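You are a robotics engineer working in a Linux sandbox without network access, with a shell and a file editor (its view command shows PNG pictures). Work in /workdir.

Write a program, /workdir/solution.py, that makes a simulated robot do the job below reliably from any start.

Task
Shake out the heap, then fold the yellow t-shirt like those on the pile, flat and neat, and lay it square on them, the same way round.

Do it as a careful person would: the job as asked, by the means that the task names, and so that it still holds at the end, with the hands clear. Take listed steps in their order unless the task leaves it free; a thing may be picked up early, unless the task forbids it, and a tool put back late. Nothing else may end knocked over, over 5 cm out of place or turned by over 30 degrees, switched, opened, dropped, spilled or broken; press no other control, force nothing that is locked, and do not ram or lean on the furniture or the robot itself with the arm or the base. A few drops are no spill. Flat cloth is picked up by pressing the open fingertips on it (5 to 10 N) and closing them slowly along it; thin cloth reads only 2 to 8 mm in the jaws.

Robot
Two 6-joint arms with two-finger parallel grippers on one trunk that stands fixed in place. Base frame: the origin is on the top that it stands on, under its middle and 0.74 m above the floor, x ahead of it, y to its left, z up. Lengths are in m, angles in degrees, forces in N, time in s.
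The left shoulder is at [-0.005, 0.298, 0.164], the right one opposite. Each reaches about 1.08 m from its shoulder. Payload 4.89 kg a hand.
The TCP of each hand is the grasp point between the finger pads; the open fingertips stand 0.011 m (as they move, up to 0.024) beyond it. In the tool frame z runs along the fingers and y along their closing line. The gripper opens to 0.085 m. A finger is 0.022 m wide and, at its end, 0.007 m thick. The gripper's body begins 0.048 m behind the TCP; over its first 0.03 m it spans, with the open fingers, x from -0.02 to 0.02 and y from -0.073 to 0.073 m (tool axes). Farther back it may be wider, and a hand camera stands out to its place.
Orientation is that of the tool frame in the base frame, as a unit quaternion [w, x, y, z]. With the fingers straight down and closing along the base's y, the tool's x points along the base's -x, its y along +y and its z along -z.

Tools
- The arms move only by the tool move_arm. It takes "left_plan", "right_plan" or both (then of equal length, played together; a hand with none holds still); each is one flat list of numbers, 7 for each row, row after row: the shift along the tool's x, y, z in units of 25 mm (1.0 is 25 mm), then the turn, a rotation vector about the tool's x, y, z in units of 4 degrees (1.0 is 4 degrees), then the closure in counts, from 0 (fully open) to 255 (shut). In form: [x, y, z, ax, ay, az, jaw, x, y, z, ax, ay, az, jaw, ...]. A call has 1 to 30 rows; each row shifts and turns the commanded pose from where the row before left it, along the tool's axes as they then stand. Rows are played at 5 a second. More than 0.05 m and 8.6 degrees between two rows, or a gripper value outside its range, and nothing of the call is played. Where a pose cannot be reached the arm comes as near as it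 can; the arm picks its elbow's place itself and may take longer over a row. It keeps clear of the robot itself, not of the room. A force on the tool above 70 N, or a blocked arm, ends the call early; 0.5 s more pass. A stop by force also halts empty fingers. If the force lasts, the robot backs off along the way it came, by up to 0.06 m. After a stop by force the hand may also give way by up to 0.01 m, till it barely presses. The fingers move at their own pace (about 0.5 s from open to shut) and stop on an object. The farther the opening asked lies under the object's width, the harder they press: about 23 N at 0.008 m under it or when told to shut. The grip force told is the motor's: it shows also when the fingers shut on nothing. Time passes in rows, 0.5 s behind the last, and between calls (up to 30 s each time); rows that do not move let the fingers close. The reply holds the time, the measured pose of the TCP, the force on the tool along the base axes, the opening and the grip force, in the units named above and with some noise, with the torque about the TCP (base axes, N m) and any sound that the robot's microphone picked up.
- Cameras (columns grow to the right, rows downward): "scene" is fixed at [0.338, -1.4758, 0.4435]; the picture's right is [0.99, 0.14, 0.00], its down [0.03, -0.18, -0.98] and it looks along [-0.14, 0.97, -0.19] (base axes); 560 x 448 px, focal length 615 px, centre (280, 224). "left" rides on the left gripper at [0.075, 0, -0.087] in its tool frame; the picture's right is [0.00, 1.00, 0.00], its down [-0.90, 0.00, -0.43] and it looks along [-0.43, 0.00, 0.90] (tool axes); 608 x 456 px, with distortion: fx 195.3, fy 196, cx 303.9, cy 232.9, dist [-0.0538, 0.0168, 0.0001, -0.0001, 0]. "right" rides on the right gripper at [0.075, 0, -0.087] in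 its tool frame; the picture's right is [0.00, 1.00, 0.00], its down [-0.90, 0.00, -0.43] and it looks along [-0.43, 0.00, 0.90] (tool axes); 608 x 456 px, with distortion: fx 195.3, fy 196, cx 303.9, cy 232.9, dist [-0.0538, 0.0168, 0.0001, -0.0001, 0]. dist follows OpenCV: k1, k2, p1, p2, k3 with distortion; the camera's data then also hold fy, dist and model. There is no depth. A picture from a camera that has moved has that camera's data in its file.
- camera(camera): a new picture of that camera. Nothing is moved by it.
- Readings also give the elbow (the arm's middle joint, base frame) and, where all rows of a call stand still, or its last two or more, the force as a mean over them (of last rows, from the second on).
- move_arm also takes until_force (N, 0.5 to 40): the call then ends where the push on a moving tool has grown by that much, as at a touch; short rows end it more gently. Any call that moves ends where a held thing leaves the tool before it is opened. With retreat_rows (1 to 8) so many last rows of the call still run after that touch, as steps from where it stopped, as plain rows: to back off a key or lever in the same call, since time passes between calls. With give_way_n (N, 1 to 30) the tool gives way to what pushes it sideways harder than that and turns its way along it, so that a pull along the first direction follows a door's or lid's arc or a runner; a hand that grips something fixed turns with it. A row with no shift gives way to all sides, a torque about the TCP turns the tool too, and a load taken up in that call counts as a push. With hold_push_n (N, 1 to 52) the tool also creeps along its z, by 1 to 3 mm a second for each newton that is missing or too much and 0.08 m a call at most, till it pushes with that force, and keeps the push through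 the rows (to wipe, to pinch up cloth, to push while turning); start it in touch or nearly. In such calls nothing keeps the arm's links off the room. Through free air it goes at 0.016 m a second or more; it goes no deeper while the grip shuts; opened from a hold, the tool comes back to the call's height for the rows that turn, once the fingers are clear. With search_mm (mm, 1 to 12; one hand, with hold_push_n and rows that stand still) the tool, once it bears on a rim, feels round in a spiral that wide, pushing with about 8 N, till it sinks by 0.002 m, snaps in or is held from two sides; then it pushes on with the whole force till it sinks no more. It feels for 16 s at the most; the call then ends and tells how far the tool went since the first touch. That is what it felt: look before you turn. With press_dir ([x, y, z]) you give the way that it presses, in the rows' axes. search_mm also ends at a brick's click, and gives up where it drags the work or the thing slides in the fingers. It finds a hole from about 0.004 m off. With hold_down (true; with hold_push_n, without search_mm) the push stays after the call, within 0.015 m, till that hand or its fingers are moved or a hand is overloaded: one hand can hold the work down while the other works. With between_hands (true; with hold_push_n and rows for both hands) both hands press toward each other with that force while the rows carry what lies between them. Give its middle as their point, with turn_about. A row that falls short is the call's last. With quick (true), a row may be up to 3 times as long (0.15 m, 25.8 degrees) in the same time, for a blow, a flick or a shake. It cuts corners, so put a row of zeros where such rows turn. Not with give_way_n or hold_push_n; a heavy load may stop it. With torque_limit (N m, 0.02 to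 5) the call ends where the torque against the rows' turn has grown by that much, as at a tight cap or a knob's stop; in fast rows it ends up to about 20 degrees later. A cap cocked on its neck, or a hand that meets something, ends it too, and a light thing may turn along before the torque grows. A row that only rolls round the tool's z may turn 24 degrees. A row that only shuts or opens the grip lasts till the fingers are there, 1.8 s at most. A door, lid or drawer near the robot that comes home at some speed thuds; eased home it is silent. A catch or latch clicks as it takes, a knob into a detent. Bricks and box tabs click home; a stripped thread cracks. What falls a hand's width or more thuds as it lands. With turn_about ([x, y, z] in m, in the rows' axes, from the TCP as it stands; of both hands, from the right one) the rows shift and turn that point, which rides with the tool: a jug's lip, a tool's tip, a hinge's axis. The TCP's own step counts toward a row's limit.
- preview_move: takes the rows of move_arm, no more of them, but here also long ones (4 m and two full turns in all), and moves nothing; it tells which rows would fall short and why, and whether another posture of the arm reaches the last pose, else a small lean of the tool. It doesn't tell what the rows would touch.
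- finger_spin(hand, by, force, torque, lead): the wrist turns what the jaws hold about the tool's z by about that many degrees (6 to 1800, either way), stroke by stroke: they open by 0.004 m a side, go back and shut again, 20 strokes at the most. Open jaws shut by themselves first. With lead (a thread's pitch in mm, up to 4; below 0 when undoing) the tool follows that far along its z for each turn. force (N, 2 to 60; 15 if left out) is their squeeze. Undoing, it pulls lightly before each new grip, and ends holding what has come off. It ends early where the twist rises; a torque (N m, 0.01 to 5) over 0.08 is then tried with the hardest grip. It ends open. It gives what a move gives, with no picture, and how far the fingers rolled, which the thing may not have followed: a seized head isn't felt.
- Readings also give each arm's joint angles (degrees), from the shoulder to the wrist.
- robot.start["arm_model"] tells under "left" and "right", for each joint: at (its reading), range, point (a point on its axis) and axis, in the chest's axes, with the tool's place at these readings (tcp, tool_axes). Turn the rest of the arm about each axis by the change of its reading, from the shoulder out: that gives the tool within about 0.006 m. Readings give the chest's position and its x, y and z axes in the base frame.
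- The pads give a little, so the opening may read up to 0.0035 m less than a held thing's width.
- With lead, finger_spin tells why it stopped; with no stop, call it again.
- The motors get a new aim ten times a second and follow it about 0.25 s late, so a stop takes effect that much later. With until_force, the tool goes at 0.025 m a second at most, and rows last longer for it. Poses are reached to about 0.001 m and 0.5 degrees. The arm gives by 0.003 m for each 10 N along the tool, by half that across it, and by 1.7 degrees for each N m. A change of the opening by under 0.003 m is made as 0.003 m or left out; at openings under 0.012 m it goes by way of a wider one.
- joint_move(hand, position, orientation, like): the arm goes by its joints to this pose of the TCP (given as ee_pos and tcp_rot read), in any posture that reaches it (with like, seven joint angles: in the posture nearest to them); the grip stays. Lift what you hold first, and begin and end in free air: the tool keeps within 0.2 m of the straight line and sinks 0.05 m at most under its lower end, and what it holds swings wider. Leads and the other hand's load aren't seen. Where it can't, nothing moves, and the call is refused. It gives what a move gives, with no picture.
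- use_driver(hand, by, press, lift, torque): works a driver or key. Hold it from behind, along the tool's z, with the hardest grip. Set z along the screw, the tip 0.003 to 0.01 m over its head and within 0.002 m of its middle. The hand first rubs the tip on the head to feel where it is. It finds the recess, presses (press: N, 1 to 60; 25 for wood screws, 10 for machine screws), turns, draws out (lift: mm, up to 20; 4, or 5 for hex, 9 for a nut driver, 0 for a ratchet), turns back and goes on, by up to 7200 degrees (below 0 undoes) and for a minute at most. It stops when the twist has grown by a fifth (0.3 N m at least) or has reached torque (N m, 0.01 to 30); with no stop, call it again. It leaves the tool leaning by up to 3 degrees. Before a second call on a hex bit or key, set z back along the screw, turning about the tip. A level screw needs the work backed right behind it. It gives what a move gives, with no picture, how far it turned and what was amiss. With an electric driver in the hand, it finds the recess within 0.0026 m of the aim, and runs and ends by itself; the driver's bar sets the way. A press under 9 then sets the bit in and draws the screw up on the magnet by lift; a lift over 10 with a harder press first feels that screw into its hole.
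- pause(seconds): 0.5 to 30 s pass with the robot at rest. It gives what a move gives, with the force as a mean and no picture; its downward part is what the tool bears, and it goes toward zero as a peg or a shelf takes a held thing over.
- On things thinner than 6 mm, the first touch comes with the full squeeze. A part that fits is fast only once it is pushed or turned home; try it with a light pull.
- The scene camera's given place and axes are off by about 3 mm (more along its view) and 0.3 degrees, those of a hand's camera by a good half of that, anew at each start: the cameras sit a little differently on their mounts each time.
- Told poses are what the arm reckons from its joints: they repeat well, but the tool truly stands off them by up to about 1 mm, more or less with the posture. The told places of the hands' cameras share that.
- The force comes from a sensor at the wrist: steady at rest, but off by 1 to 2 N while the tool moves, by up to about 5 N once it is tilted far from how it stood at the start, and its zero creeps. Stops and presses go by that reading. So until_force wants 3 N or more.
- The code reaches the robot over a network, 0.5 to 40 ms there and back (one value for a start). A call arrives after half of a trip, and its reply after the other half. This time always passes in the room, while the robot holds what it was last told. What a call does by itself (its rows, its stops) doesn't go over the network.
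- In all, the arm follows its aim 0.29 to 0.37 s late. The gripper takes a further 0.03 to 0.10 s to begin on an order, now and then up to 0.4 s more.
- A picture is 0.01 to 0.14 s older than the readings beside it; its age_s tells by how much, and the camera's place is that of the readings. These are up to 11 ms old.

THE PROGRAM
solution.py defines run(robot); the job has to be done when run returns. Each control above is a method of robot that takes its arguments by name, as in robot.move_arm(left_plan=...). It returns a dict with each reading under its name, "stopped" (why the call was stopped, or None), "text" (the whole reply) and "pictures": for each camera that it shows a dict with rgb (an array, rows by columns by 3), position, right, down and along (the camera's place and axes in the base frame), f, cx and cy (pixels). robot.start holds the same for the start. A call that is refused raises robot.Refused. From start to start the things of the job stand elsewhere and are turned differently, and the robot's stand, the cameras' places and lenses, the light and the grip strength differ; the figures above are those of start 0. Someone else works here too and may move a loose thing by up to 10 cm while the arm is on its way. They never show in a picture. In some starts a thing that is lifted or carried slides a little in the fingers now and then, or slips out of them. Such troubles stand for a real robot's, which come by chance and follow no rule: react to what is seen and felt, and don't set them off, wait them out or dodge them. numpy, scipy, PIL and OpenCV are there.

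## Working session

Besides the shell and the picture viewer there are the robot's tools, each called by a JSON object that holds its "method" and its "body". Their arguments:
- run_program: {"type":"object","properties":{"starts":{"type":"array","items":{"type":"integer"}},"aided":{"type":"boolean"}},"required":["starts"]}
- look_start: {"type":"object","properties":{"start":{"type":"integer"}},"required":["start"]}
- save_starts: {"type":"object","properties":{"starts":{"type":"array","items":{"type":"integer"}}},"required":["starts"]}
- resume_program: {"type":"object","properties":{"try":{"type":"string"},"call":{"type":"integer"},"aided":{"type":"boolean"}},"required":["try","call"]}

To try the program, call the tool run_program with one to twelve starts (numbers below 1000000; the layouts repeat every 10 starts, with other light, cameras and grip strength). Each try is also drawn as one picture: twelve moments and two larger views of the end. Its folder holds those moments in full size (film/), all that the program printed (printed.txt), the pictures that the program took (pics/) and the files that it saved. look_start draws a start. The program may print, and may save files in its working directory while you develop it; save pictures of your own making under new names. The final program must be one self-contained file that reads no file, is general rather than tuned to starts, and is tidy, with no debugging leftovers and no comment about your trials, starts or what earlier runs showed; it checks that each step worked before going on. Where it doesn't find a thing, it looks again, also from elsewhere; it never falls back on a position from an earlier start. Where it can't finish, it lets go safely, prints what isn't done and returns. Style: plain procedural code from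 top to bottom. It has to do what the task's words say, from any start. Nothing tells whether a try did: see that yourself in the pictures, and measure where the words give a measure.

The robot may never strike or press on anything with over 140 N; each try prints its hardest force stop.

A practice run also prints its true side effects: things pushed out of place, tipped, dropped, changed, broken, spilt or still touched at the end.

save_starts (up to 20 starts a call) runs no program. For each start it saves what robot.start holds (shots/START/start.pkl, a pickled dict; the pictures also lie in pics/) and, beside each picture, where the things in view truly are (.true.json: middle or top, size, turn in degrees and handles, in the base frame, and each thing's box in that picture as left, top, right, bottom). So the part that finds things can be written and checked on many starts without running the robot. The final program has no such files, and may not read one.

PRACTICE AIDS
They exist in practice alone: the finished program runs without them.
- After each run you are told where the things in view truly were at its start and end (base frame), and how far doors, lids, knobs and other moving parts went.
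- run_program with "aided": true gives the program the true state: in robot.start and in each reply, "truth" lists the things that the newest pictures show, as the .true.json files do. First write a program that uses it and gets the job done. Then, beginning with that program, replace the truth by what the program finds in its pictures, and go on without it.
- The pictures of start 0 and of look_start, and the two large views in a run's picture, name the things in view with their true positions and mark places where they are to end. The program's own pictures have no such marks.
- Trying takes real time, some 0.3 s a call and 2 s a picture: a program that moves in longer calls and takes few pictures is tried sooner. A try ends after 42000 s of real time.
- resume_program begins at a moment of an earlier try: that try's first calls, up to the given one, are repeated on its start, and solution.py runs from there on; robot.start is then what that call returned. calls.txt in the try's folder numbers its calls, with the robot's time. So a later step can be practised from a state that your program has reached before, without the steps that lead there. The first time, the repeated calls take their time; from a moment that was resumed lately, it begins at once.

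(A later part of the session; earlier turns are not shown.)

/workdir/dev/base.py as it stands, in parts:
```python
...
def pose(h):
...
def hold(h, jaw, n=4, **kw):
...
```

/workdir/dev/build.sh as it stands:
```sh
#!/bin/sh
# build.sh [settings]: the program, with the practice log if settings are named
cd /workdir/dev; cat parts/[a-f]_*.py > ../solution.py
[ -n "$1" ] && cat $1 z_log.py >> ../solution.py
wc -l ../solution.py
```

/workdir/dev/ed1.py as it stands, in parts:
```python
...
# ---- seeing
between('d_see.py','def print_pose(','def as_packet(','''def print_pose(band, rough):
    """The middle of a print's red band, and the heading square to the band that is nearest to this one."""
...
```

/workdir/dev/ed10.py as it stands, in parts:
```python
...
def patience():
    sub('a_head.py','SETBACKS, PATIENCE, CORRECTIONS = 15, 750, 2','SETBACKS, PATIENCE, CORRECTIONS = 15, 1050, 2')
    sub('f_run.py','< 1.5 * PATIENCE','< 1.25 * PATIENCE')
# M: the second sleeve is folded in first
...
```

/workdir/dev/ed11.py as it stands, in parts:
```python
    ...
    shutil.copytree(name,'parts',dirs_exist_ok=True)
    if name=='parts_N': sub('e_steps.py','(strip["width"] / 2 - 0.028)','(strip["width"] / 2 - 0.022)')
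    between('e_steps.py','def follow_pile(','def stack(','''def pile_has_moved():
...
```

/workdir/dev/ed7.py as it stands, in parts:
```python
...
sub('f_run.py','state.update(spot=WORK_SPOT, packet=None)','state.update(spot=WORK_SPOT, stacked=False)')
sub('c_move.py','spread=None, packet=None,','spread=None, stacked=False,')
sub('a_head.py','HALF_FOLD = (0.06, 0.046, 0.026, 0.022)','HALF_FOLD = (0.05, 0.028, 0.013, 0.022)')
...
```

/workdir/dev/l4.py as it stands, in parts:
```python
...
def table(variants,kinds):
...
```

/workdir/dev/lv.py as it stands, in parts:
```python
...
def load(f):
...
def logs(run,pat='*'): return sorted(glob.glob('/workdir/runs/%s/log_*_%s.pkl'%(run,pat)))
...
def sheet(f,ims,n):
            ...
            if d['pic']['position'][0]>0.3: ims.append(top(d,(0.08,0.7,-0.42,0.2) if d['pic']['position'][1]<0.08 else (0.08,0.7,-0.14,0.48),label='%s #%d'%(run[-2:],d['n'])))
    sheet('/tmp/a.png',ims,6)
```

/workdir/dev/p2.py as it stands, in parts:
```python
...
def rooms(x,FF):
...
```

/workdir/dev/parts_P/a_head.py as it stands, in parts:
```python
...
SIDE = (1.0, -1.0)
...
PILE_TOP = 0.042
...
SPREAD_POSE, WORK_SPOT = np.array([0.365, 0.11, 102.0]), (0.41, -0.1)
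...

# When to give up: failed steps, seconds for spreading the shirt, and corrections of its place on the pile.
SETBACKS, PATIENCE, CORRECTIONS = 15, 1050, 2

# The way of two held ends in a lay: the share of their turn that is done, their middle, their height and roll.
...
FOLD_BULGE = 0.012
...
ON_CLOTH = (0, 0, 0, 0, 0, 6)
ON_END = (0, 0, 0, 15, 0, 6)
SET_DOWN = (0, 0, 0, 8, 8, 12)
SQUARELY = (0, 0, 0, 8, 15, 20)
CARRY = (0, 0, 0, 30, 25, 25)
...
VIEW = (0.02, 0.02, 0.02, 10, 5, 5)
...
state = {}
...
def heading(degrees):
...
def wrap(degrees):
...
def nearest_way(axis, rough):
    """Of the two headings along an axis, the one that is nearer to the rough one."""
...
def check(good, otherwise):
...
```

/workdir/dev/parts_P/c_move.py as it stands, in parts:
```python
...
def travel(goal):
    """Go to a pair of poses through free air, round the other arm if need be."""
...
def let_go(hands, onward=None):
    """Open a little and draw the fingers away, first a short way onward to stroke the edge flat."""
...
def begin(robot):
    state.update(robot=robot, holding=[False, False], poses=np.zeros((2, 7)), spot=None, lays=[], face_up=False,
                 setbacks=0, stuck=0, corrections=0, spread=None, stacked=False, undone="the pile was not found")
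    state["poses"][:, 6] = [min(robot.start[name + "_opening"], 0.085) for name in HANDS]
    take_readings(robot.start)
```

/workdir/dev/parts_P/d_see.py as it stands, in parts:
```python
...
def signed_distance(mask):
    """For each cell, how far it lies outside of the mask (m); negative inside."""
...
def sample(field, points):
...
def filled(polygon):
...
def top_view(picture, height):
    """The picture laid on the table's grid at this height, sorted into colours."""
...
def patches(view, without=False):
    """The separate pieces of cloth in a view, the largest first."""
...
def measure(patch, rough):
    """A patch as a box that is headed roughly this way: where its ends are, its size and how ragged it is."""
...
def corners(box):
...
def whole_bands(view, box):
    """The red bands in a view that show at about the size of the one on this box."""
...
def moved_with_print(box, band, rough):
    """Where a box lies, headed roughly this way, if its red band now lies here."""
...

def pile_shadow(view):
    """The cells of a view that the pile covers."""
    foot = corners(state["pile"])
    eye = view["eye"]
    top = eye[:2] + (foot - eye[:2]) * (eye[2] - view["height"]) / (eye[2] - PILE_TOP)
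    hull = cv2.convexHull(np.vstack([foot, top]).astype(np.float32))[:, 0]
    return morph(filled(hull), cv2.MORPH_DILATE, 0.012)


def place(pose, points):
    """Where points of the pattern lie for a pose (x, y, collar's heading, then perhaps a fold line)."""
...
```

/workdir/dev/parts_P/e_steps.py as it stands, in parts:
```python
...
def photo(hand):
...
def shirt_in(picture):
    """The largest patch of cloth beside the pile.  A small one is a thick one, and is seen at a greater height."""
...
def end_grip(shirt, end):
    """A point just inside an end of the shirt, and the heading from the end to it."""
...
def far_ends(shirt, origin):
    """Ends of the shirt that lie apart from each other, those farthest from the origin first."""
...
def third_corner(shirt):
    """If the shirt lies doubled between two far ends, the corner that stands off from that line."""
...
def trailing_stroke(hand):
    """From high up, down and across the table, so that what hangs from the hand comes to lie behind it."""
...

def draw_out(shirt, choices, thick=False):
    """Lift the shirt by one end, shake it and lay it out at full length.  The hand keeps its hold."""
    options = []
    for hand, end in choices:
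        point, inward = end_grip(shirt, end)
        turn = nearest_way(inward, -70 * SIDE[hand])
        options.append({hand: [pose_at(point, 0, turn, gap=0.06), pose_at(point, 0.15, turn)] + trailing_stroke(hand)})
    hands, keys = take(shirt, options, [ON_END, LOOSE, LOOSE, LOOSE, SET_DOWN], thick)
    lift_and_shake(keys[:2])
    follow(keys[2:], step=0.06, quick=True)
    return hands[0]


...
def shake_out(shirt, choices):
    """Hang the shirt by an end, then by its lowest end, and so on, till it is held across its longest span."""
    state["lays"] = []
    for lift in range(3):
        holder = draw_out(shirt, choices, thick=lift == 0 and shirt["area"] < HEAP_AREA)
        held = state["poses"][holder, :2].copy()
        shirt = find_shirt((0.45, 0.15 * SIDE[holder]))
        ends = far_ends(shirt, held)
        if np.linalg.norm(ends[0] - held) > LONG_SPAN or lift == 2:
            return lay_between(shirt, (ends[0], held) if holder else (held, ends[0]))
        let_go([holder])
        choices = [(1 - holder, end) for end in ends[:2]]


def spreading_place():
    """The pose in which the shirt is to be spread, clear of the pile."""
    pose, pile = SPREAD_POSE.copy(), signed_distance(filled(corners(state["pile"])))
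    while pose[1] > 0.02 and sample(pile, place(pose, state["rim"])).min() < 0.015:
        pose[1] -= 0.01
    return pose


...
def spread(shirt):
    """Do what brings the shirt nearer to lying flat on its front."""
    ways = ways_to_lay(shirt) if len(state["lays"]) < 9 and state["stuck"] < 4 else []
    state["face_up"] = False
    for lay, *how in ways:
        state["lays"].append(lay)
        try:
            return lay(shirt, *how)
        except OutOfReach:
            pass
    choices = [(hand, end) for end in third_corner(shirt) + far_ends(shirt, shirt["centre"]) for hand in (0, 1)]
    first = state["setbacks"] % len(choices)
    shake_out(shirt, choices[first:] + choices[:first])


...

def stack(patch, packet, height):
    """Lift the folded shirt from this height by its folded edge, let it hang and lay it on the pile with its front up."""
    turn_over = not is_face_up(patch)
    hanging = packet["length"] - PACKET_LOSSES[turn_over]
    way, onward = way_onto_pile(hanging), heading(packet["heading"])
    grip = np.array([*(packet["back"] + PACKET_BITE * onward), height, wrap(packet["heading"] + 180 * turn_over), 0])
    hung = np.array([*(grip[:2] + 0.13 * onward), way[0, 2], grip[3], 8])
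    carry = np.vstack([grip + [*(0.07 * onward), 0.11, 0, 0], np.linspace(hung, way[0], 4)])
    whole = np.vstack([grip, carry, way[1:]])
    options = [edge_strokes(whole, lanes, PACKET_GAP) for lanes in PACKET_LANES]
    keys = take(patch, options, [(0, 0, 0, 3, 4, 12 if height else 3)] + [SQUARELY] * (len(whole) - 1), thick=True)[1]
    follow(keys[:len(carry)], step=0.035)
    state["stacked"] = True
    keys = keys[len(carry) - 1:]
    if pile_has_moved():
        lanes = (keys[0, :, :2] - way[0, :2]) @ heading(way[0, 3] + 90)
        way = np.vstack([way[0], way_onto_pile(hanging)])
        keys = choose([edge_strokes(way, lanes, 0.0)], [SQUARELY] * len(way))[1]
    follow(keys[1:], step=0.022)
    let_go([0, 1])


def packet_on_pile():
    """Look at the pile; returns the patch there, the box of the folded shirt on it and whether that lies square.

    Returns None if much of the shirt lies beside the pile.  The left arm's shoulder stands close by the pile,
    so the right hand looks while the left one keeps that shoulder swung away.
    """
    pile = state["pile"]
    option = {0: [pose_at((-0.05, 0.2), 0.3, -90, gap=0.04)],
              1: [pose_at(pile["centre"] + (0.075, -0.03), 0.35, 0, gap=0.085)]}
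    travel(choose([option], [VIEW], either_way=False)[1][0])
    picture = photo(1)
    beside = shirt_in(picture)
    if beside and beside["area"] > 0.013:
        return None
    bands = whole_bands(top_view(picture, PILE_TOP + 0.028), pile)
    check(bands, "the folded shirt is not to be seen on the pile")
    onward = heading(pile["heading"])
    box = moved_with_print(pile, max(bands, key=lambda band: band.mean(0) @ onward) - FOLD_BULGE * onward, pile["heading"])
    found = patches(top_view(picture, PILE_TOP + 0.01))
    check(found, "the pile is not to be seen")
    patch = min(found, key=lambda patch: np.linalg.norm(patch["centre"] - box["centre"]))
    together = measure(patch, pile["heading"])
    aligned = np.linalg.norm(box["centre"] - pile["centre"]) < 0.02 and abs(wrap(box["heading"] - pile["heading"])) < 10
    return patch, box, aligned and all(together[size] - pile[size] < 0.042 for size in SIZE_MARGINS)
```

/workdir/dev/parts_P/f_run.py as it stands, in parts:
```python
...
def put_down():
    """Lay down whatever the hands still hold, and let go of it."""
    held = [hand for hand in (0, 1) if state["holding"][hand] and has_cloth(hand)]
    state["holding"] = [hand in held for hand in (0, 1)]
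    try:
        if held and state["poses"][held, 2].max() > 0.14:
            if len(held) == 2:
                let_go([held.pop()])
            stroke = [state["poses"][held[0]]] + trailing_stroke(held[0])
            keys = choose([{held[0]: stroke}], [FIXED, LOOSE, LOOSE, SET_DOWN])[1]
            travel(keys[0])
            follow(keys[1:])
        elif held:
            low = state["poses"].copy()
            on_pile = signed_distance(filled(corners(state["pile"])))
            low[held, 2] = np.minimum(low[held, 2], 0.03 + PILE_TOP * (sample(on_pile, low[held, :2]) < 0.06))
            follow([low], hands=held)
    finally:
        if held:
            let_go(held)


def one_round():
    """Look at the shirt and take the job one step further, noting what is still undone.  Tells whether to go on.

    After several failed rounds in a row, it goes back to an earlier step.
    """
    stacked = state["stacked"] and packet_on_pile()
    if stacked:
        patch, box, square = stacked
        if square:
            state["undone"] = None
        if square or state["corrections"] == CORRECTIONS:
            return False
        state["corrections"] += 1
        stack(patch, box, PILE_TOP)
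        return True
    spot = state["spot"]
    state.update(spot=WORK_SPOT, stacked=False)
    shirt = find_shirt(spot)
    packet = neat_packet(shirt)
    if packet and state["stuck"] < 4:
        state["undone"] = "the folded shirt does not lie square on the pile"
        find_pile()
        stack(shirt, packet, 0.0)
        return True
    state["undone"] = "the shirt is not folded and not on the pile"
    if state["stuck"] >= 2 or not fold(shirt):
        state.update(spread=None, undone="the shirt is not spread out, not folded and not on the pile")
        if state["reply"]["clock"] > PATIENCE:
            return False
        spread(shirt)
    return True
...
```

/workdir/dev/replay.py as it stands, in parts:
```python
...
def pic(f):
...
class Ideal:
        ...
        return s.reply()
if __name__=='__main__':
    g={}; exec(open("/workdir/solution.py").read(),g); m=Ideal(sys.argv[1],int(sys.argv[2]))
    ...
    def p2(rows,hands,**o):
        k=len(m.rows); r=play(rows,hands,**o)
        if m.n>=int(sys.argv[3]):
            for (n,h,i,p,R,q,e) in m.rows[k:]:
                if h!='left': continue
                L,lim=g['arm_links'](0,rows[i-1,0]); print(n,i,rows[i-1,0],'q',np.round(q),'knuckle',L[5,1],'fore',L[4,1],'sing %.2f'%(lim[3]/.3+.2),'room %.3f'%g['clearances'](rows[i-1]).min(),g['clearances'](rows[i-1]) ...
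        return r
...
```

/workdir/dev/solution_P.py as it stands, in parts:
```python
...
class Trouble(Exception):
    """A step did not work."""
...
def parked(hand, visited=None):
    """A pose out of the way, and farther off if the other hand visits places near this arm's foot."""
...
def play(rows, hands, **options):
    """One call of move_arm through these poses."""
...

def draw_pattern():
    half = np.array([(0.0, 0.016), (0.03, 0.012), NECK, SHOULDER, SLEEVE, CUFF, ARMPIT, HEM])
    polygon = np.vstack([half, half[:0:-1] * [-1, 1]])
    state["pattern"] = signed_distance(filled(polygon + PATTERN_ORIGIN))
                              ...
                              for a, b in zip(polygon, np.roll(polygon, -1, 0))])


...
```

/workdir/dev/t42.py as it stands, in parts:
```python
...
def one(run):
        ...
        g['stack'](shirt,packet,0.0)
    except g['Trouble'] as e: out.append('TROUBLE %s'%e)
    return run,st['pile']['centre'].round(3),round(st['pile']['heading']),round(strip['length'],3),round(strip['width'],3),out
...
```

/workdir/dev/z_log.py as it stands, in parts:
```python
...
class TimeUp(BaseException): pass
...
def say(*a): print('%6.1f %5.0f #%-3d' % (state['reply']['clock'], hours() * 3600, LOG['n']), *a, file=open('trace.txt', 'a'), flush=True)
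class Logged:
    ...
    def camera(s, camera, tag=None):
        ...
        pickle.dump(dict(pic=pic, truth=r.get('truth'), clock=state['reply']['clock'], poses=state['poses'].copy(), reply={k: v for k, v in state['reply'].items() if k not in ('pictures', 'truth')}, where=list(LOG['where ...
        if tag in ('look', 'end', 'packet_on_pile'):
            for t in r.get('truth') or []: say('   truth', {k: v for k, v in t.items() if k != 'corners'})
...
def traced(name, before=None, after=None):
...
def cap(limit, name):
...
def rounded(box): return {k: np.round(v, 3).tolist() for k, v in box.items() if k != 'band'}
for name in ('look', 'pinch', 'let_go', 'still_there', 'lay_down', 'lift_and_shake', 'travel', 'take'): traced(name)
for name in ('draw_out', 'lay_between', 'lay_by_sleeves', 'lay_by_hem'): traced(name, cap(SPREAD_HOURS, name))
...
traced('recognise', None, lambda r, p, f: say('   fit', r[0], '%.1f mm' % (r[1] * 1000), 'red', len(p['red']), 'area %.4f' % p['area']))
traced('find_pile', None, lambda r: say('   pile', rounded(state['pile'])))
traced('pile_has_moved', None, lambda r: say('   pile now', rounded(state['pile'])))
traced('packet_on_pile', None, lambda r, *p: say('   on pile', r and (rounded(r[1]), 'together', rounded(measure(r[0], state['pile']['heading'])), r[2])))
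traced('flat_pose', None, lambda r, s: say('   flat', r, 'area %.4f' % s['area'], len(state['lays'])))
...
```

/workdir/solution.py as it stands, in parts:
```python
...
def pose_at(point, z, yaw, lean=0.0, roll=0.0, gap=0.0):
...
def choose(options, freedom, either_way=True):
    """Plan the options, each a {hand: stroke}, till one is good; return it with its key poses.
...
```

```bash
cd /workdir/dev; python - <<'E'
def sub(f,a,b):
    s=open('parts/'+f).read(); assert s.count(a)==1,(f,a,s.count(a)); open('parts/'+f,'w').write(s.replace(a,b))
sub('a_head.py','''# When to give up: failed steps, seconds for spreading the shirt, and corrections of its place on the pile.
SETBACKS, PATIENCE, CORRECTIONS = 15, 1050, 2
''','''# When to give up: failed steps, and the seconds till which the shirt is still spread, and still taken off the pile again.
SETBACKS, PATIENCE, LATEST_REDO = 15, 1050, 700
''')
sub('c_move.py','stuck=0, corrections=0, spread','stuck=0, spread')
sub('e_steps.py','''def draw_out(shirt, choices, thick=False):
    """Lift the shirt by one end, shake it and lay it out at full length.  The hand keeps its hold."""
    options = []
    for hand, end in choices:
        point, inward = end_grip(shirt, end)
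        turn = nearest_way(inward, -70 * SIDE[hand])
        options.append({hand: [pose_at(point, 0, turn, gap=0.06), pose_at(point, 0.15, turn)] + trailing_stroke(hand)})
''','''def draw_out(shirt, choices, thick, height=0.0):
    """Lift the shirt by one of these grips, shake it and lay it out at full length.  The hand keeps its hold."""
    options = []
    for hand, (point, inward) in choices:
        turn = nearest_way(inward, -70 * SIDE[hand])
        lift = [pose_at(point, height, turn, gap=0.06), pose_at(point, height + 0.15, turn)]
        options.append({hand: lift + trailing_stroke(hand)})
''')
sub('e_steps.py','''choices = [(1 - holder, end) for end in ends[:2]]''','''choices = [(1 - holder, end_grip(shirt, end)) for end in ends[:2]]''')
sub('e_steps.py','''    choices = [(hand, end) for end in third_corner(shirt) + far_ends(shirt, shirt["centre"]) for hand in (0, 1)]
''','''    ends = third_corner(shirt) + far_ends(shirt, shirt["centre"])
    choices = [(hand, end_grip(shirt, end)) for end in ends for hand in (0, 1)]
''')
sub('e_steps.py','''def stack(patch, packet, height):
    """Lift the folded shirt from this height by its folded edge, let it hang and lay it on the pile with its front up."""''','''def stack(patch, packet):
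    """Lift the folded shirt by its folded edge, let it hang and lay it on the pile with its front up."""''')
sub('e_steps.py','''PACKET_BITE * onward), height, wrap''','''PACKET_BITE * onward), 0, wrap''')
sub('e_steps.py','''[(0, 0, 0, 3, 4, 12 if height else 3)]''','''[ON_PACKET]''')
sub('a_head.py','''ON_END = (0, 0, 0, 15, 0, 6)
''','''ON_END = (0, 0, 0, 15, 0, 6)
ON_PACKET = (0, 0, 0, 3, 4, 3)
''')
s=open('parts/e_steps.py').read(); i=s.index('def packet_on_pile')
s=s[:i]+'''def look_at_pile():
    """A picture from right above the pile.

    The left arm's shoulder stands close by the pile, so the right hand looks while the left one keeps it swung away.
    """
    option = {0: [pose_at((-0.05, 0.2), 0.3, -90, gap=0.04)],
              1: [pose_at(state["pile"]["centre"] + (0.075, -0.03), 0.35, 0, gap=0.085)]}
    travel(choose([option], [VIEW], either_way=False)[1][0])
    return photo(1)


def on_pile(picture):
    """The patch of the shirt and the pile together, or None if much of the shirt lies beside the pile."""
    beside = shirt_in(picture)
    if beside and beside["area"] > 0.013:
        return None
    found = patches(top_view(picture, PILE_TOP + 0.01))
    check(found, "the pile is not to be seen")
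    return min(found, key=lambda patch: np.linalg.norm(patch["centre"] - state["pile"]["centre"]))


def lies_square(picture, patch):
    """Whether the shirt's print lies over that of the pile, and nothing sticks out."""
    pile = state["pile"]
    onward = heading(pile["heading"])
    bands = whole_bands(top_view(picture, PILE_TOP + 0.028), pile)
    if not bands:
        return False
    box = moved_with_print(pile, max(bands, key=lambda band: band.mean(0) @ onward) - FOLD_BULGE * onward, pile["heading"])
    aligned = np.linalg.norm(box["centre"] - pile["centre"]) < 0.022 and abs(wrap(box["heading"] - pile["heading"])) < 12
    overhang = sample(signed_distance(filled(corners(pile))), patch["outline"]).max()
    return aligned and overhang < 0.027 and measure(patch, pile["heading"])["ragged"] < 0.015


def take_off_pile(patch):
    """Lift a shirt that lies badly on the pile by its middle, and lay it out on the table."""
    direction = state["pile"]["heading"]
    point = patch["centre"] + 0.03 * heading(direction)
    choices = [(hand, (point, direction + turn)) for turn in (0, 90) for hand in (1, 0)]
    holder = draw_out(patch, choices, thick=True, height=PILE_TOP)
    state.update(stacked=False, spread=None, lays=[], spot=(0.45, 0.15 * SIDE[holder]))
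    let_go([holder])
'''
open('parts/e_steps.py','w').write(s)
sub('f_run.py','''    stacked = state["stacked"] and packet_on_pile()
    if stacked:
        patch, box, square = stacked
        if square:
            state["undone"] = None
        if square or state["corrections"] == CORRECTIONS:
            return False
        state["corrections"] += 1
        stack(patch, box, PILE_TOP)
        return True
''','''    picture = state["stacked"] and look_at_pile()
    patch = picture and on_pile(picture)
    if patch:
        if lies_square(picture, patch):
            state["undone"] = None
            return False
        if state["reply"]["clock"] > LATEST_REDO:
            return False
        take_off_pile(patch)
        return True
''')
sub('f_run.py','stack(shirt, packet, 0.0)','stack(shirt, packet)')
sub('f_run.py','''            on_pile = signed_distance(filled(corners(state["pile"])))
            low[held, 2] = np.minimum(low[held, 2], 0.03 + PILE_TOP * (sample(on_pile, low[held, :2]) < 0.06))
''','''            low[held, 2] = np.minimum(low[held, 2], 0.03 + PILE_TOP * (beyond_pile(low[held, :2]) < 0.06))
''')
sub('e_steps.py','''    overhang = sample(signed_distance(filled(corners(pile))), patch["outline"]).max()
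    return aligned and overhang < 0.027 and''','''    return aligned and beyond_pile(patch["outline"]).max() < 0.027 and''')
sub('e_steps.py','''    pose, pile = SPREAD_POSE.copy(), signed_distance(filled(corners(state["pile"])))
    while pose[1] > 0.02 and sample(pile, place(pose, state["rim"])).min() < 0.015:''','''    pose = SPREAD_POSE.copy()
    while pose[1] > 0.02 and beyond_pile(place(pose, state["rim"])).min() < 0.015:''')
sub('d_see.py','''def pile_shadow(view):''','''def beyond_pile(points):
    return sample(signed_distance(filled(corners(state["pile"]))), points)


def pile_shadow(view):''')
E
./build.sh; cat > t51.py <<'E'
"""the final check on the last pictures of earlier tries"""
import os; os.environ['OPENBLAS_NUM_THREADS']='1'
import sys,glob,numpy as np
from replay import pic
g={}; exec(open('/workdir/solution.py').read(),g); st=g['state']; H=g['heading']
for run in sorted(os.listdir('/workdir/runs')):
    if run[:3] not in sys.argv[1:] or run in('017_start84','018_start98'): continue
    F=[f for f in sorted(glob.glob('/workdir/runs/%s/pics/*.png'%run)) if '/000_' not in f]
    pile=None
    for f in F[::-1]:
        if 'left' not in f: continue
        p=pic(f)
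        if not(0.4<p['position'][2]<0.47 and 0.1<p['position'][0]<0.3): continue
        B=[b for b in map(g['as_packet'],g['patches'](g['top_view'](p,0.038))) if b and b['centre'][0]<0.2]
        if B: pile=B[0]; break
    if not pile: print(run,'no pile'); continue
    st['pile']=pile; p=pic([f for f in F if 'right' in f][-1]); patch=g['on_pile'](p); o=H(pile['heading'])
    bands=g['whole_bands'](g['top_view'](p,0.07),pile); b=g['moved_with_print'](pile,max(bands,key=lambda b:b.mean(0)@o)-g['FOLD_BULGE']*o,pile['heading'])
    print(run,g['lies_square'](p,patch),'off %+.0f %+.0f'%tuple(1000*(b['centre']-pile['centre'])@H(pile['heading']+a) for a in(0,90)),'turn %+.1f'%(b['heading']-pile['heading']),'over %.0f ragged %.0f'%(1000*g['beyond_pile'](patch['outline']).max(),1000*g['measure'](patch,pile['heading'])['ragged']),'band %.2f'%(len(b['band'])/len(pile['band'])))
E
timeout 500 python t51.py 018 023 024 025
```

```text
1236 ../solution.py
018_start100 True off +0 -1 turn +2.4 over 11 ragged 3 band 1.00
018_start84 True off +10 +8 turn +1.9 over 14 ragged 7 band 1.03
018_start90 True off +5 +3 turn -0.2 over 15 ragged 5 band 1.02
018_start91 True off -3 +12 turn +2.1 over 15 ragged 5 band 0.93
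018_start92 True off -1 +16 turn +4.4 over 23 ragged 7 band 1.02
018_start93 True off -6 +2 turn -2.2 over 25 ragged 9 band 0.99
018_start94 False off +7 +22 turn +4.0 over 19 ragged 5 band 0.95
018_start95 True off +3 +4 turn +1.4 over 20 ragged 8 band 0.99
018_start96 True off -2 -2 turn -4.6 over 15 ragged 8 band 0.97
018_start97 True off -1 +6 turn -0.8 over 12 ragged 4 band 0.99
018_start99 True off +0 -3 turn -1.1 over 3 ragged 4 band 0.95
023_start200 False off -4 +11 turn +0.9 over 27 ragged 8 band 0.98
023_start201 True off -13 +3 turn -3.0 over 19 ragged 6 band 1.00
023_start202 True off +0 +3 turn -1.2 over 13 ragged 9 band 1.01
023_start203 True off -11 +7 turn -4.8 over 21 ragged 6 band 0.95
023_start204 True off +14 +9 turn +1.2 over 9 ragged 3 band 0.99
023_start205 True off -5 +0 turn -5.9 over 13 ragged 5 band 1.06
023_start206 True off -3 +5 turn -1.6 over 15 ragged 7 band 1.02
023_start207 True off -5 +0 turn -0.0 over 15 ragged 5 band 1.02
023_start208 True off +2 +12 turn -0.5 over 23 ragged 4 band 1.01
023_start209 True off -11 -5 turn -2.5 over 16 ragged 5 band 1.01
023_start213 True off -14 -10 turn -2.8 over 25 ragged 4 band 1.04
023_start214 True off +1 -8 turn +4.8 over 15 ragged 7 band 1.06
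024_start101 True off -5 +2 turn -6.5 over 11 ragged 6 band 1.01
024_start102 True off +1 +6 turn +1.2 over 7 ragged 6 band 0.98
024_start103 True off -9 +11 turn -3.9 over 12 ragged 4 band 1.01
024_start104 True off -1 +4 turn -3.2 over 10 ragged 7 band 0.98
024_start105 True off -2 -9 turn -4.9 over 11 ragged 6 band 1.05
024_start106 True off +4 -5 turn -7.9 over 7 ragged 7 band 1.03
024_start107 True off -7 +9 turn -0.2 over 13 ragged 6 band 0.92
024_start108 True off +7 +2 turn -3.3 over 14 ragged 9 band 1.03
024_start109 True off -6 -1 turn +0.4 over 7 ragged 7 band 0.99
024_start110 True off +1 +2 turn -3.5 over 9 ragged 4 band 1.02
024_start111 True off -8 -15 turn -9.6 over 13 ragged 3 band 1.08
024_start112 True off -0 -8 turn -4.4 over 9 ragged 3 band 0.95
025_start104 False off +1 -36 turn -2.7 over 29 ragged 2 band 0.99
```

```bash
cd /workdir/dev; python - <<'E'
s=open('z_log.py').read()
a=s.index("traced('packet_on_pile'"); b=s.index('\n',a)
s=s[:a]+"traced('look_at_pile'); traced('on_pile', None, lambda r, p: say('   on pile', r and rounded(measure(r, state['pile']['heading'])))); traced('lies_square', None, lambda r, *p: say('   square', r)); traced('take_off_pile', cap(9, 'take_off_pile'))"+s[b:]
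s=s.replace("('look', 'end', 'packet_on_pile')","('look', 'end', 'look_at_pile')")
open('z_log.py','w').write(s)
E
cat > z_x.py <<'E'


# ================================================================ practice settings (not part of the program)
SPREAD_HOURS, FOLD_HOURS = 1.2, 1.5
def variant(number): return {}
first_begin = begin
def begin(robot): first_begin(robot); state.update(lays=[0] * 5, spread=SPREAD_POSE.copy())
first_way = way_onto_pile
def way_onto_pile(hanging):
    way = first_way(hanging)
    if state['reply']['clock'] < 170: way[:, :2] += (0.015, -0.028)
    return way
E
./build.sh z_x.py
cat > t52.py <<'E'
"""take_off_pile with ideal arms on the last pictures of earlier tries"""
import os; os.environ['OPENBLAS_NUM_THREADS']='1'
import sys,glob,numpy as np
from replay import Ideal,pic,Done
from multiprocessing import Pool
def one(run):
    g={}; exec(''.join(open(x).read() for x in sorted(glob.glob('parts/[a-f]_*.py'))),g); st=g['state']
    m=Ideal(run,999); g['begin'](m); g['draw_pattern'](); g['find_pile']()
    p=pic(sorted(glob.glob('/workdir/runs/%s/pics/*_right.png'%run))[-1]); g['photo']=lambda h:p; g['still_there']=lambda *a:True
    out=[]; choose=g['choose']
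    def c2(o,f,**k):
        r=choose(o,f,**k); keys=r[1]; i=[x is r[0] for x in o].index(True)
        if len(f)>1: out.append('opt %d room %.3f first %s'%(i,g['clearances'](keys).min(),keys[0,list(r[0])[0],:6].round(2)))
        return r
    g['choose']=c2
    try: g['take_off_pile'](g['on_pile'](g['look_at_pile']())); g['look'](st['spot'])
    except g['Trouble'] as e: out.append('TROUBLE %s'%e)
    return run,out
if __name__=='__main__':
    with Pool(2) as p:
        for r in p.imap(one,['024_start%d'%s for s in range(101,111)]): print(*r)
E
timeout 500 python t52.py
```

```text
1313 ../solution.py
024_start101 ['opt 0 room 0.073 first [ 0.13  0.19  0.04 -2.49  0.    0.  ]', 'TROUBLE the way of the arms is not clear']
024_start102 ['opt 0 room 0.078 first [ 0.12  0.18  0.04 -4.67  0.    0.  ]', 'TROUBLE the way of the arms is not clear']
024_start103 ['opt 0 room 0.064 first [  0.15   0.2    0.04 -16.29   0.     0.  ]', 'TROUBLE the way of the arms is not clear']
024_start104 ['opt 0 room 0.075 first [ 0.13  0.19  0.04 14.03  0.    0.  ]']
024_start105 ['opt 0 room 0.084 first [0.16 0.18 0.04 9.87 0.   0.  ]', 'TROUBLE the way of the arms is not clear']
024_start106 ['opt 0 room 0.063 first [ 0.16  0.2   0.04 -2.45  0.    0.  ]', 'TROUBLE the way of the arms is not clear']
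024_start107 ['opt 0 room 0.042 first [ 0.14  0.23  0.04 15.26  0.    0.  ]']
024_start108 ['opt 0 room 0.085 first [  0.18   0.18   0.04 159.01   0.     0.  ]', 'TROUBLE the way of the arms is not clear']
024_start109 ['opt 0 room 0.056 first [ 0.14  0.21  0.04 19.13  0.    0.  ]']
024_start110 ['opt 0 room 0.089 first [  0.18   0.17   0.04 -14.07   0.     0.  ]', 'TROUBLE the way of the arms is not clear']
```

```bash
cd /workdir/dev; cat replay.py | head -60; cat > t53.py <<'E'
import os; os.environ['OPENBLAS_NUM_THREADS']='1'
import sys,glob,traceback,numpy as np
from replay import Ideal,pic,Done
np.set_printoptions(precision=3,suppress=True,linewidth=220)
run='024_start105'
g={}; exec(''.join(open(x).read() for x in sorted(glob.glob('parts/[a-f]_*.py'))),g); st=g['state']
m=Ideal(run,999); g['begin'](m); g['draw_pattern'](); g['find_pile']()
p=pic(sorted(glob.glob('/workdir/runs/%s/pics/*_right.png'%run))[-1]); g['photo']=lambda h:p; g['still_there']=lambda *a:True
lr=g['leaves_room']
def lr2(room,enough):
    if room<0.012 and enough<0.01:
        fr=sys._getframe(1); rows=np.array(fr.f_locals['rows']); c=g['clearances'](rows); i=c.min(1).argmin()
        print('TIGHT %.3f item %d row %d/%d'%(room,c[i].argmin(),i,len(rows)),[f.name for f in traceback.extract_stack()[-7:-1]],st['holding'],'\n   ',*rows[i],'\n   from',*st['poses'],'\n   to',*rows[-1])
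    return lr(room,enough)
g['leaves_room']=lr2
g['take_off_pile'](g['on_pile'](g['look_at_pile']())); g['look'](st['spot'])
E
python t53.py 2>&1 | tail -20
```

```text
"""replay.py run: the program on the pictures of a try, with ideal arms"""
import sys,glob,json,numpy as np,cv2,pickle,kin
from scipy.spatial.transform import Rotation as Rot
np.set_printoptions(precision=3,suppress=True,linewidth=220)
class Done(BaseException): pass
def pic(f):
    d=json.load(open(f[:-3]+'json')); d={k:(np.array(v) if isinstance(v,list) else v) for k,v in d.items()}; d['rgb']=cv2.imread(f)[:,:,::-1].copy(); return d
class Ideal:
    class Refused(Exception): pass
    def __init__(s,run,limit):
        s.files=[f for f in sorted(glob.glob('/workdir/runs/%s/pics/*.png'%run)) if '/000_' not in f]; s.n=0; s.limit=limit
        s.q={h:kin.q0(h) for h in ('left','right')}; s.T={h:kin.fk(h,s.q[h])[:2] for h in s.q}; s.open={h:0.085 for h in s.q}; s.start=s.reply(); s.rows=[]
    def reply(s):
        r=dict(stopped=None,clock=0,text='')
        for h in s.q:
            x,y,z,w=Rot.from_matrix(s.T[h][1]).as_quat(); q=s.q[h]
            r.update({h+'_ee_pos':s.T[h][0],h+'_tcp_rot':[w,x,y,z],h+'_opening':s.open[h],h+'_joint angles':[q[0],q[1],0,*q[2:]]})
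        return r
    def camera(s,camera):
        s.n+=1
        if not s.files: raise Done
        return dict(pictures={camera:pic(s.files.pop(0))})
    def move_arm(s,**k):
        s.n+=1
        if s.n>s.limit: raise Done
        for h in s.q:
            for i,row in enumerate(np.reshape(k.get(h+'_plan',[]),(-1,7))):
                p,R=s.T[h]; p=p+R@row[:3]*0.025; R=R@Rot.from_rotvec(row[3:6]*4,degrees=True).as_matrix(); s.T[h]=p,R
                s.q[h],e=kin.follow(h,p,R,s.q[h],n=4); s.open[h]=max(0.004,0.085*(1-row[6]/255))
                s.rows.append((s.n,h,i+1,p,R,s.q[h].copy(),e))
        return s.reply()
if __name__=='__main__':
    g={}; exec(open("/workdir/solution.py").read(),g); m=Ideal(sys.argv[1],int(sys.argv[2]))
    play=g['play']
    def p2(rows,hands,**o):
        k=len(m.rows); r=play(rows,hands,**o)
        if m.n>=int(sys.argv[3]):
            for (n,h,i,p,R,q,e) in m.rows[k:]:
                if h!='left': continue
                L,lim=g['arm_links'](0,rows[i-1,0]); print(n,i,rows[i-1,0],'q',np.round(q),'knuckle',L[5,1],'fore',L[4,1],'sing %.2f'%(lim[3]/.3+.2),'room %.3f'%g['clearances'](rows[i-1]).min(),g['clearances'](rows[i-1]).argmin())
        return r
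    g['play']=p2
    try: g['run'](m)
    except Done: pass
TIGHT -0.114 item 4 row 6/16 ['<module>', 'take_off_pile', 'draw_out', 'take', 'travel', 'follow'] [False, False] 
    [-0.086  0.455  0.302 17.987  5.193 -7.07   0.04 ] [ 0.183  0.204  0.27  12.674 -3.275  1.179  0.06 ] 
   from [ -0.05   0.2    0.3  -90.     0.     0.     0.04] [0.201 0.146 0.35  0.    0.    0.    0.085] 
   to [ 0.17  0.84  0.35 30.   -0.    0.    0.04] [0.155 0.178 0.172 9.866 0.    0.    0.06 ]
Traceback (most recent call last):
  File "/workdir/dev/t53.py", line 16, in <module>
    g['take_off_pile'](g['on_pile'](g['look_at_pile']())); g['look'](st['spot'])
    ~~~~~~~~~~~~~~~~~~^^^^^^^^^^^^^^^^^^^^^^^^^^^^^^^^^^^
  File "<string>", line 1154, in take_off_pile
  File "<string>", line 823, in draw_out
  File "<string>", line 775, in take
  File "<string>", line 392, in travel
  File "<string>", line 353, in follow
  File "<string>", line 126, in check
Trouble: the way of the arms is not clear
```

```bash
cd /workdir/dev; cat > t54.py <<'E'
import os; os.environ['OPENBLAS_NUM_THREADS']='1'
import sys,glob,traceback,numpy as np
from replay import Ideal,pic,Done
np.set_printoptions(precision=3,suppress=True,linewidth=220)
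for run in ('024_start105','024_start103','024_start107','024_start110'):
  for name in ('parked','front','look work','look right','look left'):
    g={}; exec(''.join(open(x).read() for x in sorted(glob.glob('parts/[a-f]_*.py'))),g); st=g['state']
    m=Ideal(run,999); g['begin'](m); g['draw_pattern'](); g['find_pile'](); g['photo']=lambda h:None
    g['look_at_pile'](); k=len(m.rows); rooms=[]; lr=g['leaves_room']; g['leaves_room']=lambda r,e:(rooms.append(round(float(r),3)),lr(r,e))[1]
    try:
        if name=='parked': g['travel'](np.array([g['parked'](0),g['parked'](1)]))
        if name=='front': g['travel'](np.array([g['pose_at']((0.35,0.2),0.3,-45,gap=0.04),g['parked'](1)]))
        if name=='look work': g['look'](g['WORK_SPOT'])
        if name=='look right': g['look']((0.45,-0.15))
        if name=='look left': g['look']((0.42,0.3))
    except g['Trouble'] as e: rooms.append(str(e))
    Q=np.array([r[5] for r in m.rows[k:] if r[1]=='left'])
    print(run,name,rooms,len(Q) and (np.abs(np.diff(Q,axis=0)).max().round(),max(r[6] for r in m.rows[k:]).round(4)))
E
python t54.py 2>&1 | tail -20
```

```text
024_start105 parked [0.036, 0.032] (np.float64(29.0), np.float64(0.0002))
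024_start105 front [0.085, 0.085] (np.float64(9.0), np.float64(0.0001))
024_start105 look work [0.07, 0.07] (np.float64(11.0), np.float64(0.0002))
024_start105 look right [0.035, 0.035] (np.float64(15.0), np.float64(0.0002))
024_start105 look left [0.063, 0.063] (np.float64(13.0), np.float64(0.0002))
024_start103 parked [0.036, 0.032] (np.float64(29.0), np.float64(0.0002))
024_start103 front [0.085, 0.085] (np.float64(9.0), np.float64(0.0001))
024_start103 look work [0.07, 0.07] (np.float64(11.0), np.float64(0.0002))
024_start103 look right [0.035, 0.035] (np.float64(15.0), np.float64(0.0002))
024_start103 look left [0.063, 0.063] (np.float64(13.0), np.float64(0.0002))
024_start107 parked [0.036, 0.032] (np.float64(29.0), np.float64(0.0002))
024_start107 front [0.085, 0.085] (np.float64(9.0), np.float64(0.0001))
024_start107 look work [0.07, 0.07] (np.float64(11.0), np.float64(0.0002))
024_start107 look right [0.035, 0.035] (np.float64(15.0), np.float64(0.0002))
024_start107 look left [0.063, 0.063] (np.float64(13.0), np.float64(0.0002))
024_start110 parked [0.036, 0.032] (np.float64(29.0), np.float64(0.0002))
024_start110 front [0.085, 0.085] (np.float64(9.0), np.float64(0.0001))
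024_start110 look work [0.07, 0.07] (np.float64(11.0), np.float64(0.0002))
024_start110 look right [0.035, 0.035] (np.float64(15.0), np.float64(0.0002))
024_start110 look left [0.063, 0.063] (np.float64(13.0), np.float64(0.0002))
```

```bash
cd /workdir/dev; python - <<'E'
def sub(f,a,b):
    s=open('parts/'+f).read(); assert s.count(a)==1,(f,a,s.count(a)); open('parts/'+f,'w').write(s.replace(a,b))
sub('e_steps.py','''    holder = draw_out(patch, choices, thick=True, height=PILE_TOP)
''','''    travel(np.array([pose_at((0.38, 0.25), 0.3, -45, gap=0.04), parked(1)]))  # The left hand must pass in front of its shoulder.
    holder = draw_out(patch, choices, thick=True, height=PILE_TOP)
''')
sub('e_steps.py','''    travel(np.array([pose_at((0.38, 0.25), 0.3, -45, gap=0.04), parked(1)]))  # The left hand must pass in front of its shoulder.
''','''    # The left hand can only leave by the front of its shoulder.
    travel(np.array([pose_at((0.38, 0.25), 0.3, -45, gap=0.04), parked(1)]))
''')
E
timeout 500 python t52.py; ./build.sh z_x.py
```

```text
024_start101 ['opt 0 room 0.073 first [ 0.13  0.19  0.04 -2.49  0.    0.  ]']
024_start102 ['opt 0 room 0.078 first [ 0.12  0.18  0.04 -4.67  0.    0.  ]']
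024_start103 ['opt 0 room 0.064 first [  0.15   0.2    0.04 -16.29   0.     0.  ]']
024_start104 ['opt 0 room 0.075 first [ 0.13  0.19  0.04 14.03  0.    0.  ]']
024_start105 ['opt 0 room 0.084 first [0.16 0.18 0.04 9.87 0.   0.  ]']
024_start106 ['opt 0 room 0.063 first [ 0.16  0.2   0.04 -2.45  0.    0.  ]']
024_start107 ['opt 0 room 0.042 first [ 0.14  0.23  0.04 15.26  0.    0.  ]']
024_start108 ['opt 0 room 0.085 first [  0.18   0.18   0.04 159.01   0.     0.  ]']
024_start109 ['opt 0 room 0.056 first [ 0.14  0.21  0.04 19.13  0.    0.  ]']
024_start110 ['opt 0 room 0.089 first [  0.18   0.17   0.04 -14.07   0.     0.  ]']
1315 ../solution.py
```

{"method": "resume_program", "body": {"try": "024_start104", "call": 56, "aided": true}}

```text
start 104: the program ran to its end; ended at 453 s after 155 calls; force stops 0; side effects: none; picture: runs/026_start104/film.png
truly, at the start (base frame, m): yellow t-shirt middle [0.137, -0.201, 0.03], its own corners (two of the hem, then the upper outer ends) [[0.145, -0.272, 0.002], [0.139, -0.217, 0.001], [0.239, -0.165, 0.001], [0.062, -0.261, 0.001]], the middle of its top edge [0.164, -0.114, 0.004], 20% lying open
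truly, at the end (base frame, m): yellow t-shirt middle [0.094, 0.178, 0.056], its own corners (two of the hem, then the upper outer ends) [[0.171, 0.225, 0.046], [0.187, 0.155, 0.063], [0.12, 0.229, 0.068], [0.128, 0.208, 0.062]], the middle of its top edge [0.201, 0.202, 0.043], 27% lying open; folded yellow t-shirt middle [0.099, 0.179, 0.031], turned -77.0 degrees; folded yellow t-shirt middle [0.098, 0.188, 0.01], turned -80.0 degrees
{}
```

```bash
cd /workdir/dev; ./build.sh; grep -v truth ../runs/026_start104/trace.txt | grep -E ">>|TROUBLE|square|on pile|take_off|draw_out|end|packet" | cut -c1-230 | head -60
```

```text
1238 ../solution.py
 148.2    36 #4      packet {'heading': 104.044, 'back': [0.409, -0.122], 'length': 0.215, 'width': 0.169, 'centre': [0.383, -0.018], 'ragged': 0.002, 'fill': 0.954}
 150.3    40 #6   >> stack
 173.4   401 #23     on pile {'heading': 12.848, 'back': [-0.004, 0.137], 'length': 0.226, 'width': 0.206, 'centre': [0.106, 0.163], 'ragged': 0.003, 'fill': 0.934}
 173.4   401 #23     square False
 173.4   401 #23  >> take_off_pile
 177.7   410 #24  >> draw_out
 192.1   623 #30      draw_out/lift_and_shake 14 | l [0.1709, 0.8398, 0.3722] F [0.0, 0.3, 0.2] 0.0400 | r [0.4537, 0.1289, 0.5758] F [-1.4, -0.4, 0.0] 0.0072
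 195.3   688 #31      take_off_pile/draw_out 13 | l [0.169, 0.8403, 0.3726] F [-0.2, 0.0, 0.1] 0.0400 | r [0.4521, -0.4037, 0.0496] F [-1.0, 1.3, 4.6] 0.0072
 197.8   739 #32      take_off_pile/let_go 6 | r [0.4525, -0.41, 0.1371] F [-0.9, 0.2, 0.2] 0.0232
 203.6   762 #36  >> draw_out
 216.3   877 #42      draw_out/lift_and_shake 13 | l [0.4487, -0.1308, 0.5778] F [-3.6, -0.3, -1.0] 0.0040 | r [0.4201, -0.5402, 0.3023] F [-0.6, 0.1, 0.0] 0.0404
 219.5   930 #43      draw_out 13 | l [0.4485, 0.4012, 0.0458] F [-0.2, -0.4, -0.3] 0.0040 | r [0.4201, -0.5402, 0.3022] F [-0.6, -0.2, 0.1] 0.0404
 223.4   997 #45  >> lay_between
 249.6  1409 #56  >> lay_by_sleeves [[0.36, 0.072], [0.504, -0.366]] 0.0 0.0
 249.6  1409 #56  >> lay_between [[0.504, -0.366], [0.36, 0.072]]
 249.6  1410 #56  take TROUBLE the hands cannot get there
 249.6  1410 #56  lay_between TROUBLE the hands cannot get there
 249.6  1410 #56  lay_by_sleeves TROUBLE the hands cannot get there
 249.6  1410 #56  >> lay_by_sleeves [[0.36, 0.072], [0.504, -0.366]] 0.0 1.0
 249.6  1410 #56  >> lay_between [[0.36, 0.072], [0.504, -0.366]]
 273.6  1636 #67  >> lay_by_hem [0.696, -0.115, 353.878] 1.0
 304.0  1998 #77  >> lay_by_sleeves [[0.582, 0.006], [0.19, 0.002]] 1.0 1.0
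 304.0  1998 #77  >> lay_between [[0.582, 0.006], [0.19, 0.002]]
 330.3  2360 #88  >> lay_by_hem [0.665, -0.146, 346.656] 0.0
 363.3  2667 #98  >> fold_over [[0.171, -0.031], [0.325, -0.316]] [[0.403, 0.023], [0.391, -0.3]] 40.0
 389.1  2951 #110 >> fold_over [[0.556, 0.03], [0.566, -0.261]] [[0.37, -0.002], [0.458, -0.279]] 40.0
 409.4  3148 #122 >> fold_over [[0.382, -0.304], [0.504, -0.28]] [[0.309, 0.055], [0.431, 0.079]] 32.0
 427.1  3305 #134    packet {'heading': 103.298, 'back': [0.411, -0.118], 'length': 0.214, 'width': 0.172, 'centre': [0.386, -0.014], 'ragged': 0.001, 'fill': 0.95}
 429.1  3310 #136 >> stack
 452.2  3651 #153    on pile {'heading': 14.789, 'back': [-0.008, 0.15], 'length': 0.225, 'width': 0.18, 'centre': [0.101, 0.179], 'ragged': 0.007, 'fill': 0.949}
 452.2  3651 #153    square True
 452.2  3654 #155 end
```

```bash
cd /workdir/dev; cat > z_y.py <<'E'


# ================================================================ practice settings (not part of the program)
SPREAD_HOURS, FOLD_HOURS = 1.0, 1.0
LOSE = dict(step=0.022, keys=2, hand=0)
def variant(number): return {}
first_begin = begin
def begin(robot): first_begin(robot); state.update(lays=[0] * 5, spread=SPREAD_POSE.copy())
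first_follow = follow
def follow(keys, step=0.047, **k):
    if np.isscalar(step) and step == LOSE['step']:
        LOSE['step'] = None; hand = LOSE['hand']
        first_follow(keys[:LOSE['keys']], step=step)
        p = state['poses'].copy(); p[hand, 6] = 0.03; up = p.copy(); up[hand, 2] += 0.02; shut = up.copy(); shut[hand, 6] = 0
        play(np.array([p, p, p, up, up, up, shut, shut, shut]), [hand])
        raise Trouble('hand opened on purpose')
    return first_follow(keys, step=step, **k)
def lay_between(*a): raise TimeUp('lay_between')
E
./build.sh z_y.py
```

```text
1321 ../solution.py
```

{"method": "resume_program", "body": {"try": "024_start104", "call": 56, "aided": true}}

```text
start 104: the program ran to its end; ended at 188 s after 25 calls; force stops 0; side effects: none; picture: runs/027_start104/film.png
truly, at the start (base frame, m): yellow t-shirt middle [0.137, -0.201, 0.03], its own corners (two of the hem, then the upper outer ends) [[0.145, -0.272, 0.002], [0.139, -0.217, 0.001], [0.239, -0.165, 0.001], [0.062, -0.261, 0.001]], the middle of its top edge [0.164, -0.114, 0.004], 20% lying open
truly, at the end (base frame, m): yellow t-shirt middle [0.443, -0.278, 0.021], its own corners (two of the hem, then the upper outer ends) [[0.424, -0.18, 0.01], [0.452, -0.265, 0.003], [0.469, -0.269, 0.013], [0.429, -0.085, 0.004]], the middle of its top edge [0.494, -0.245, 0.011], 30% lying open
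{}
A step failed: hand opened on purpose
A step failed: the way of the arms is not clear
A step failed: the way of the arms is not clear
A step failed: the way of the arms is not clear
A step failed: the way of the arms is not clear
A step failed: the way of the arms is not clear
A step failed: the way of the arms is not clear
A step failed: the way of the arms is not clear
A step failed: the way of the arms is not clear
A step failed: the way of the arms is not clear
A step failed: the way of the arms is not clear
A step failed: the way of the arms is not clear
A step failed: the way of the arms is not clear
A step failed: the way of the arms is not clear
A step failed: the way of the arms is not clear
Not done: the folded shirt does not lie square on the pile
```

```bash
cd /workdir/dev; ./build.sh; grep -v truth ../runs/027_start104/trace.txt | tail -n +9 | cut -c1-230 | head -50; python - <<'E'
from lv import *
ims=[]
for f in logs('027_start104','*'):
    d=load(f)
    if d['n']>14 and ('look' in f or 'still' in f or 'end_left' in f): im=d['pic']['rgb'].copy(); cv2.putText(im,f.split('log_')[1][:-4],(3,14),0,0.55,(0,0,255),2); ims.append(cv2.resize(im,None,fx=0.7,fy=0.7))
sheet('/tmp/a.png',ims[:9],3)
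E
```

```text
1238 ../solution.py
 169.3   394 #15     pile now {'heading': 13.995, 'back': [-0.001, 0.152], 'length': 0.215, 'width': 0.178, 'centre': [0.103, 0.178], 'ragged': 0.003, 'fill': 0.95}
 171.3   432 #16      stack 6 | l [0.1369, 0.2562, 0.2323] F [0.2, -0.4, 1.5] 0.0060 | r [0.1728, 0.1219, 0.2335] F [-0.2, 0.1, -0.1] 0.0064
 174.3   494 #19      stack 9 | l [0.1368, 0.2565, 0.2522] F [0.6, -0.2, 1.9] 0.0000
 174.3   496 #20  stack TROUBLE hand opened on purpose
 178.1   571 #21      travel 14 | l [0.1687, 0.8405, 0.3721] F [0.6, -0.4, 0.3] 0.0400 | r [0.1733, 0.1218, 0.2334] F [-0.3, 0.1, -0.4] 0.0064
 184.1   678 #22      top 27 | l [0.171, 0.8397, 0.3716] F [0.0, 0.3, -0.2] 0.0400 | r [0.4495, -0.4046, 0.0508] F [-0.8, 0.4, 0.7] 0.0064
 186.1   698 #23      let_go 6 | r [0.4498, -0.4117, 0.1405] F [-0.5, -0.2, -0.4] 0.0224
 186.1   698 #23  travel TROUBLE the way of the arms is not clear
 186.1   698 #23  look_at_pile TROUBLE the way of the arms is not clear
 186.1   698 #23  travel TROUBLE the way of the arms is not clear
 186.1   698 #23  look_at_pile TROUBLE the way of the arms is not clear
 186.1   698 #23  travel TROUBLE the way of the arms is not clear
 186.1   698 #23  look_at_pile TROUBLE the way of the arms is not clear
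 186.1   698 #23  travel TROUBLE the way of the arms is not clear
 186.1   698 #23  look_at_pile TROUBLE the way of the arms is not clear
 186.1   698 #23  travel TROUBLE the way of the arms is not clear
 186.1   698 #23  look_at_pile TROUBLE the way of the arms is not clear
 186.1   699 #23  travel TROUBLE the way of the arms is not clear
 186.1   699 #23  look_at_pile TROUBLE the way of the arms is not clear
 186.1   699 #23  travel TROUBLE the way of the arms is not clear
 186.1   699 #23  look_at_pile TROUBLE the way of the arms is not clear
 186.1   699 #23  travel TROUBLE the way of the arms is not clear
 186.1   699 #23  look_at_pile TROUBLE the way of the arms is not clear
 186.1   699 #23  travel TROUBLE the way of the arms is not clear
 186.1   699 #23  look_at_pile TROUBLE the way of the arms is not clear
 186.1   699 #23  travel TROUBLE the way of the arms is not clear
 186.1   699 #23  look_at_pile TROUBLE the way of the arms is not clear
 186.1   699 #23  travel TROUBLE the way of the arms is not clear
 186.1   699 #23  look_at_pile TROUBLE the way of the arms is not clear
 186.1   699 #23  travel TROUBLE the way of the arms is not clear
 186.1   699 #23  look_at_pile TROUBLE the way of the arms is not clear
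 186.1   699 #23  travel TROUBLE the way of the arms is not clear
 186.1   699 #23  look_at_pile TROUBLE the way of the arms is not clear
 186.1   700 #23  travel TROUBLE the way of the arms is not clear
 186.1   700 #23  look_at_pile TROUBLE the way of the arms is not clear
 186.1   704 #25  end
```

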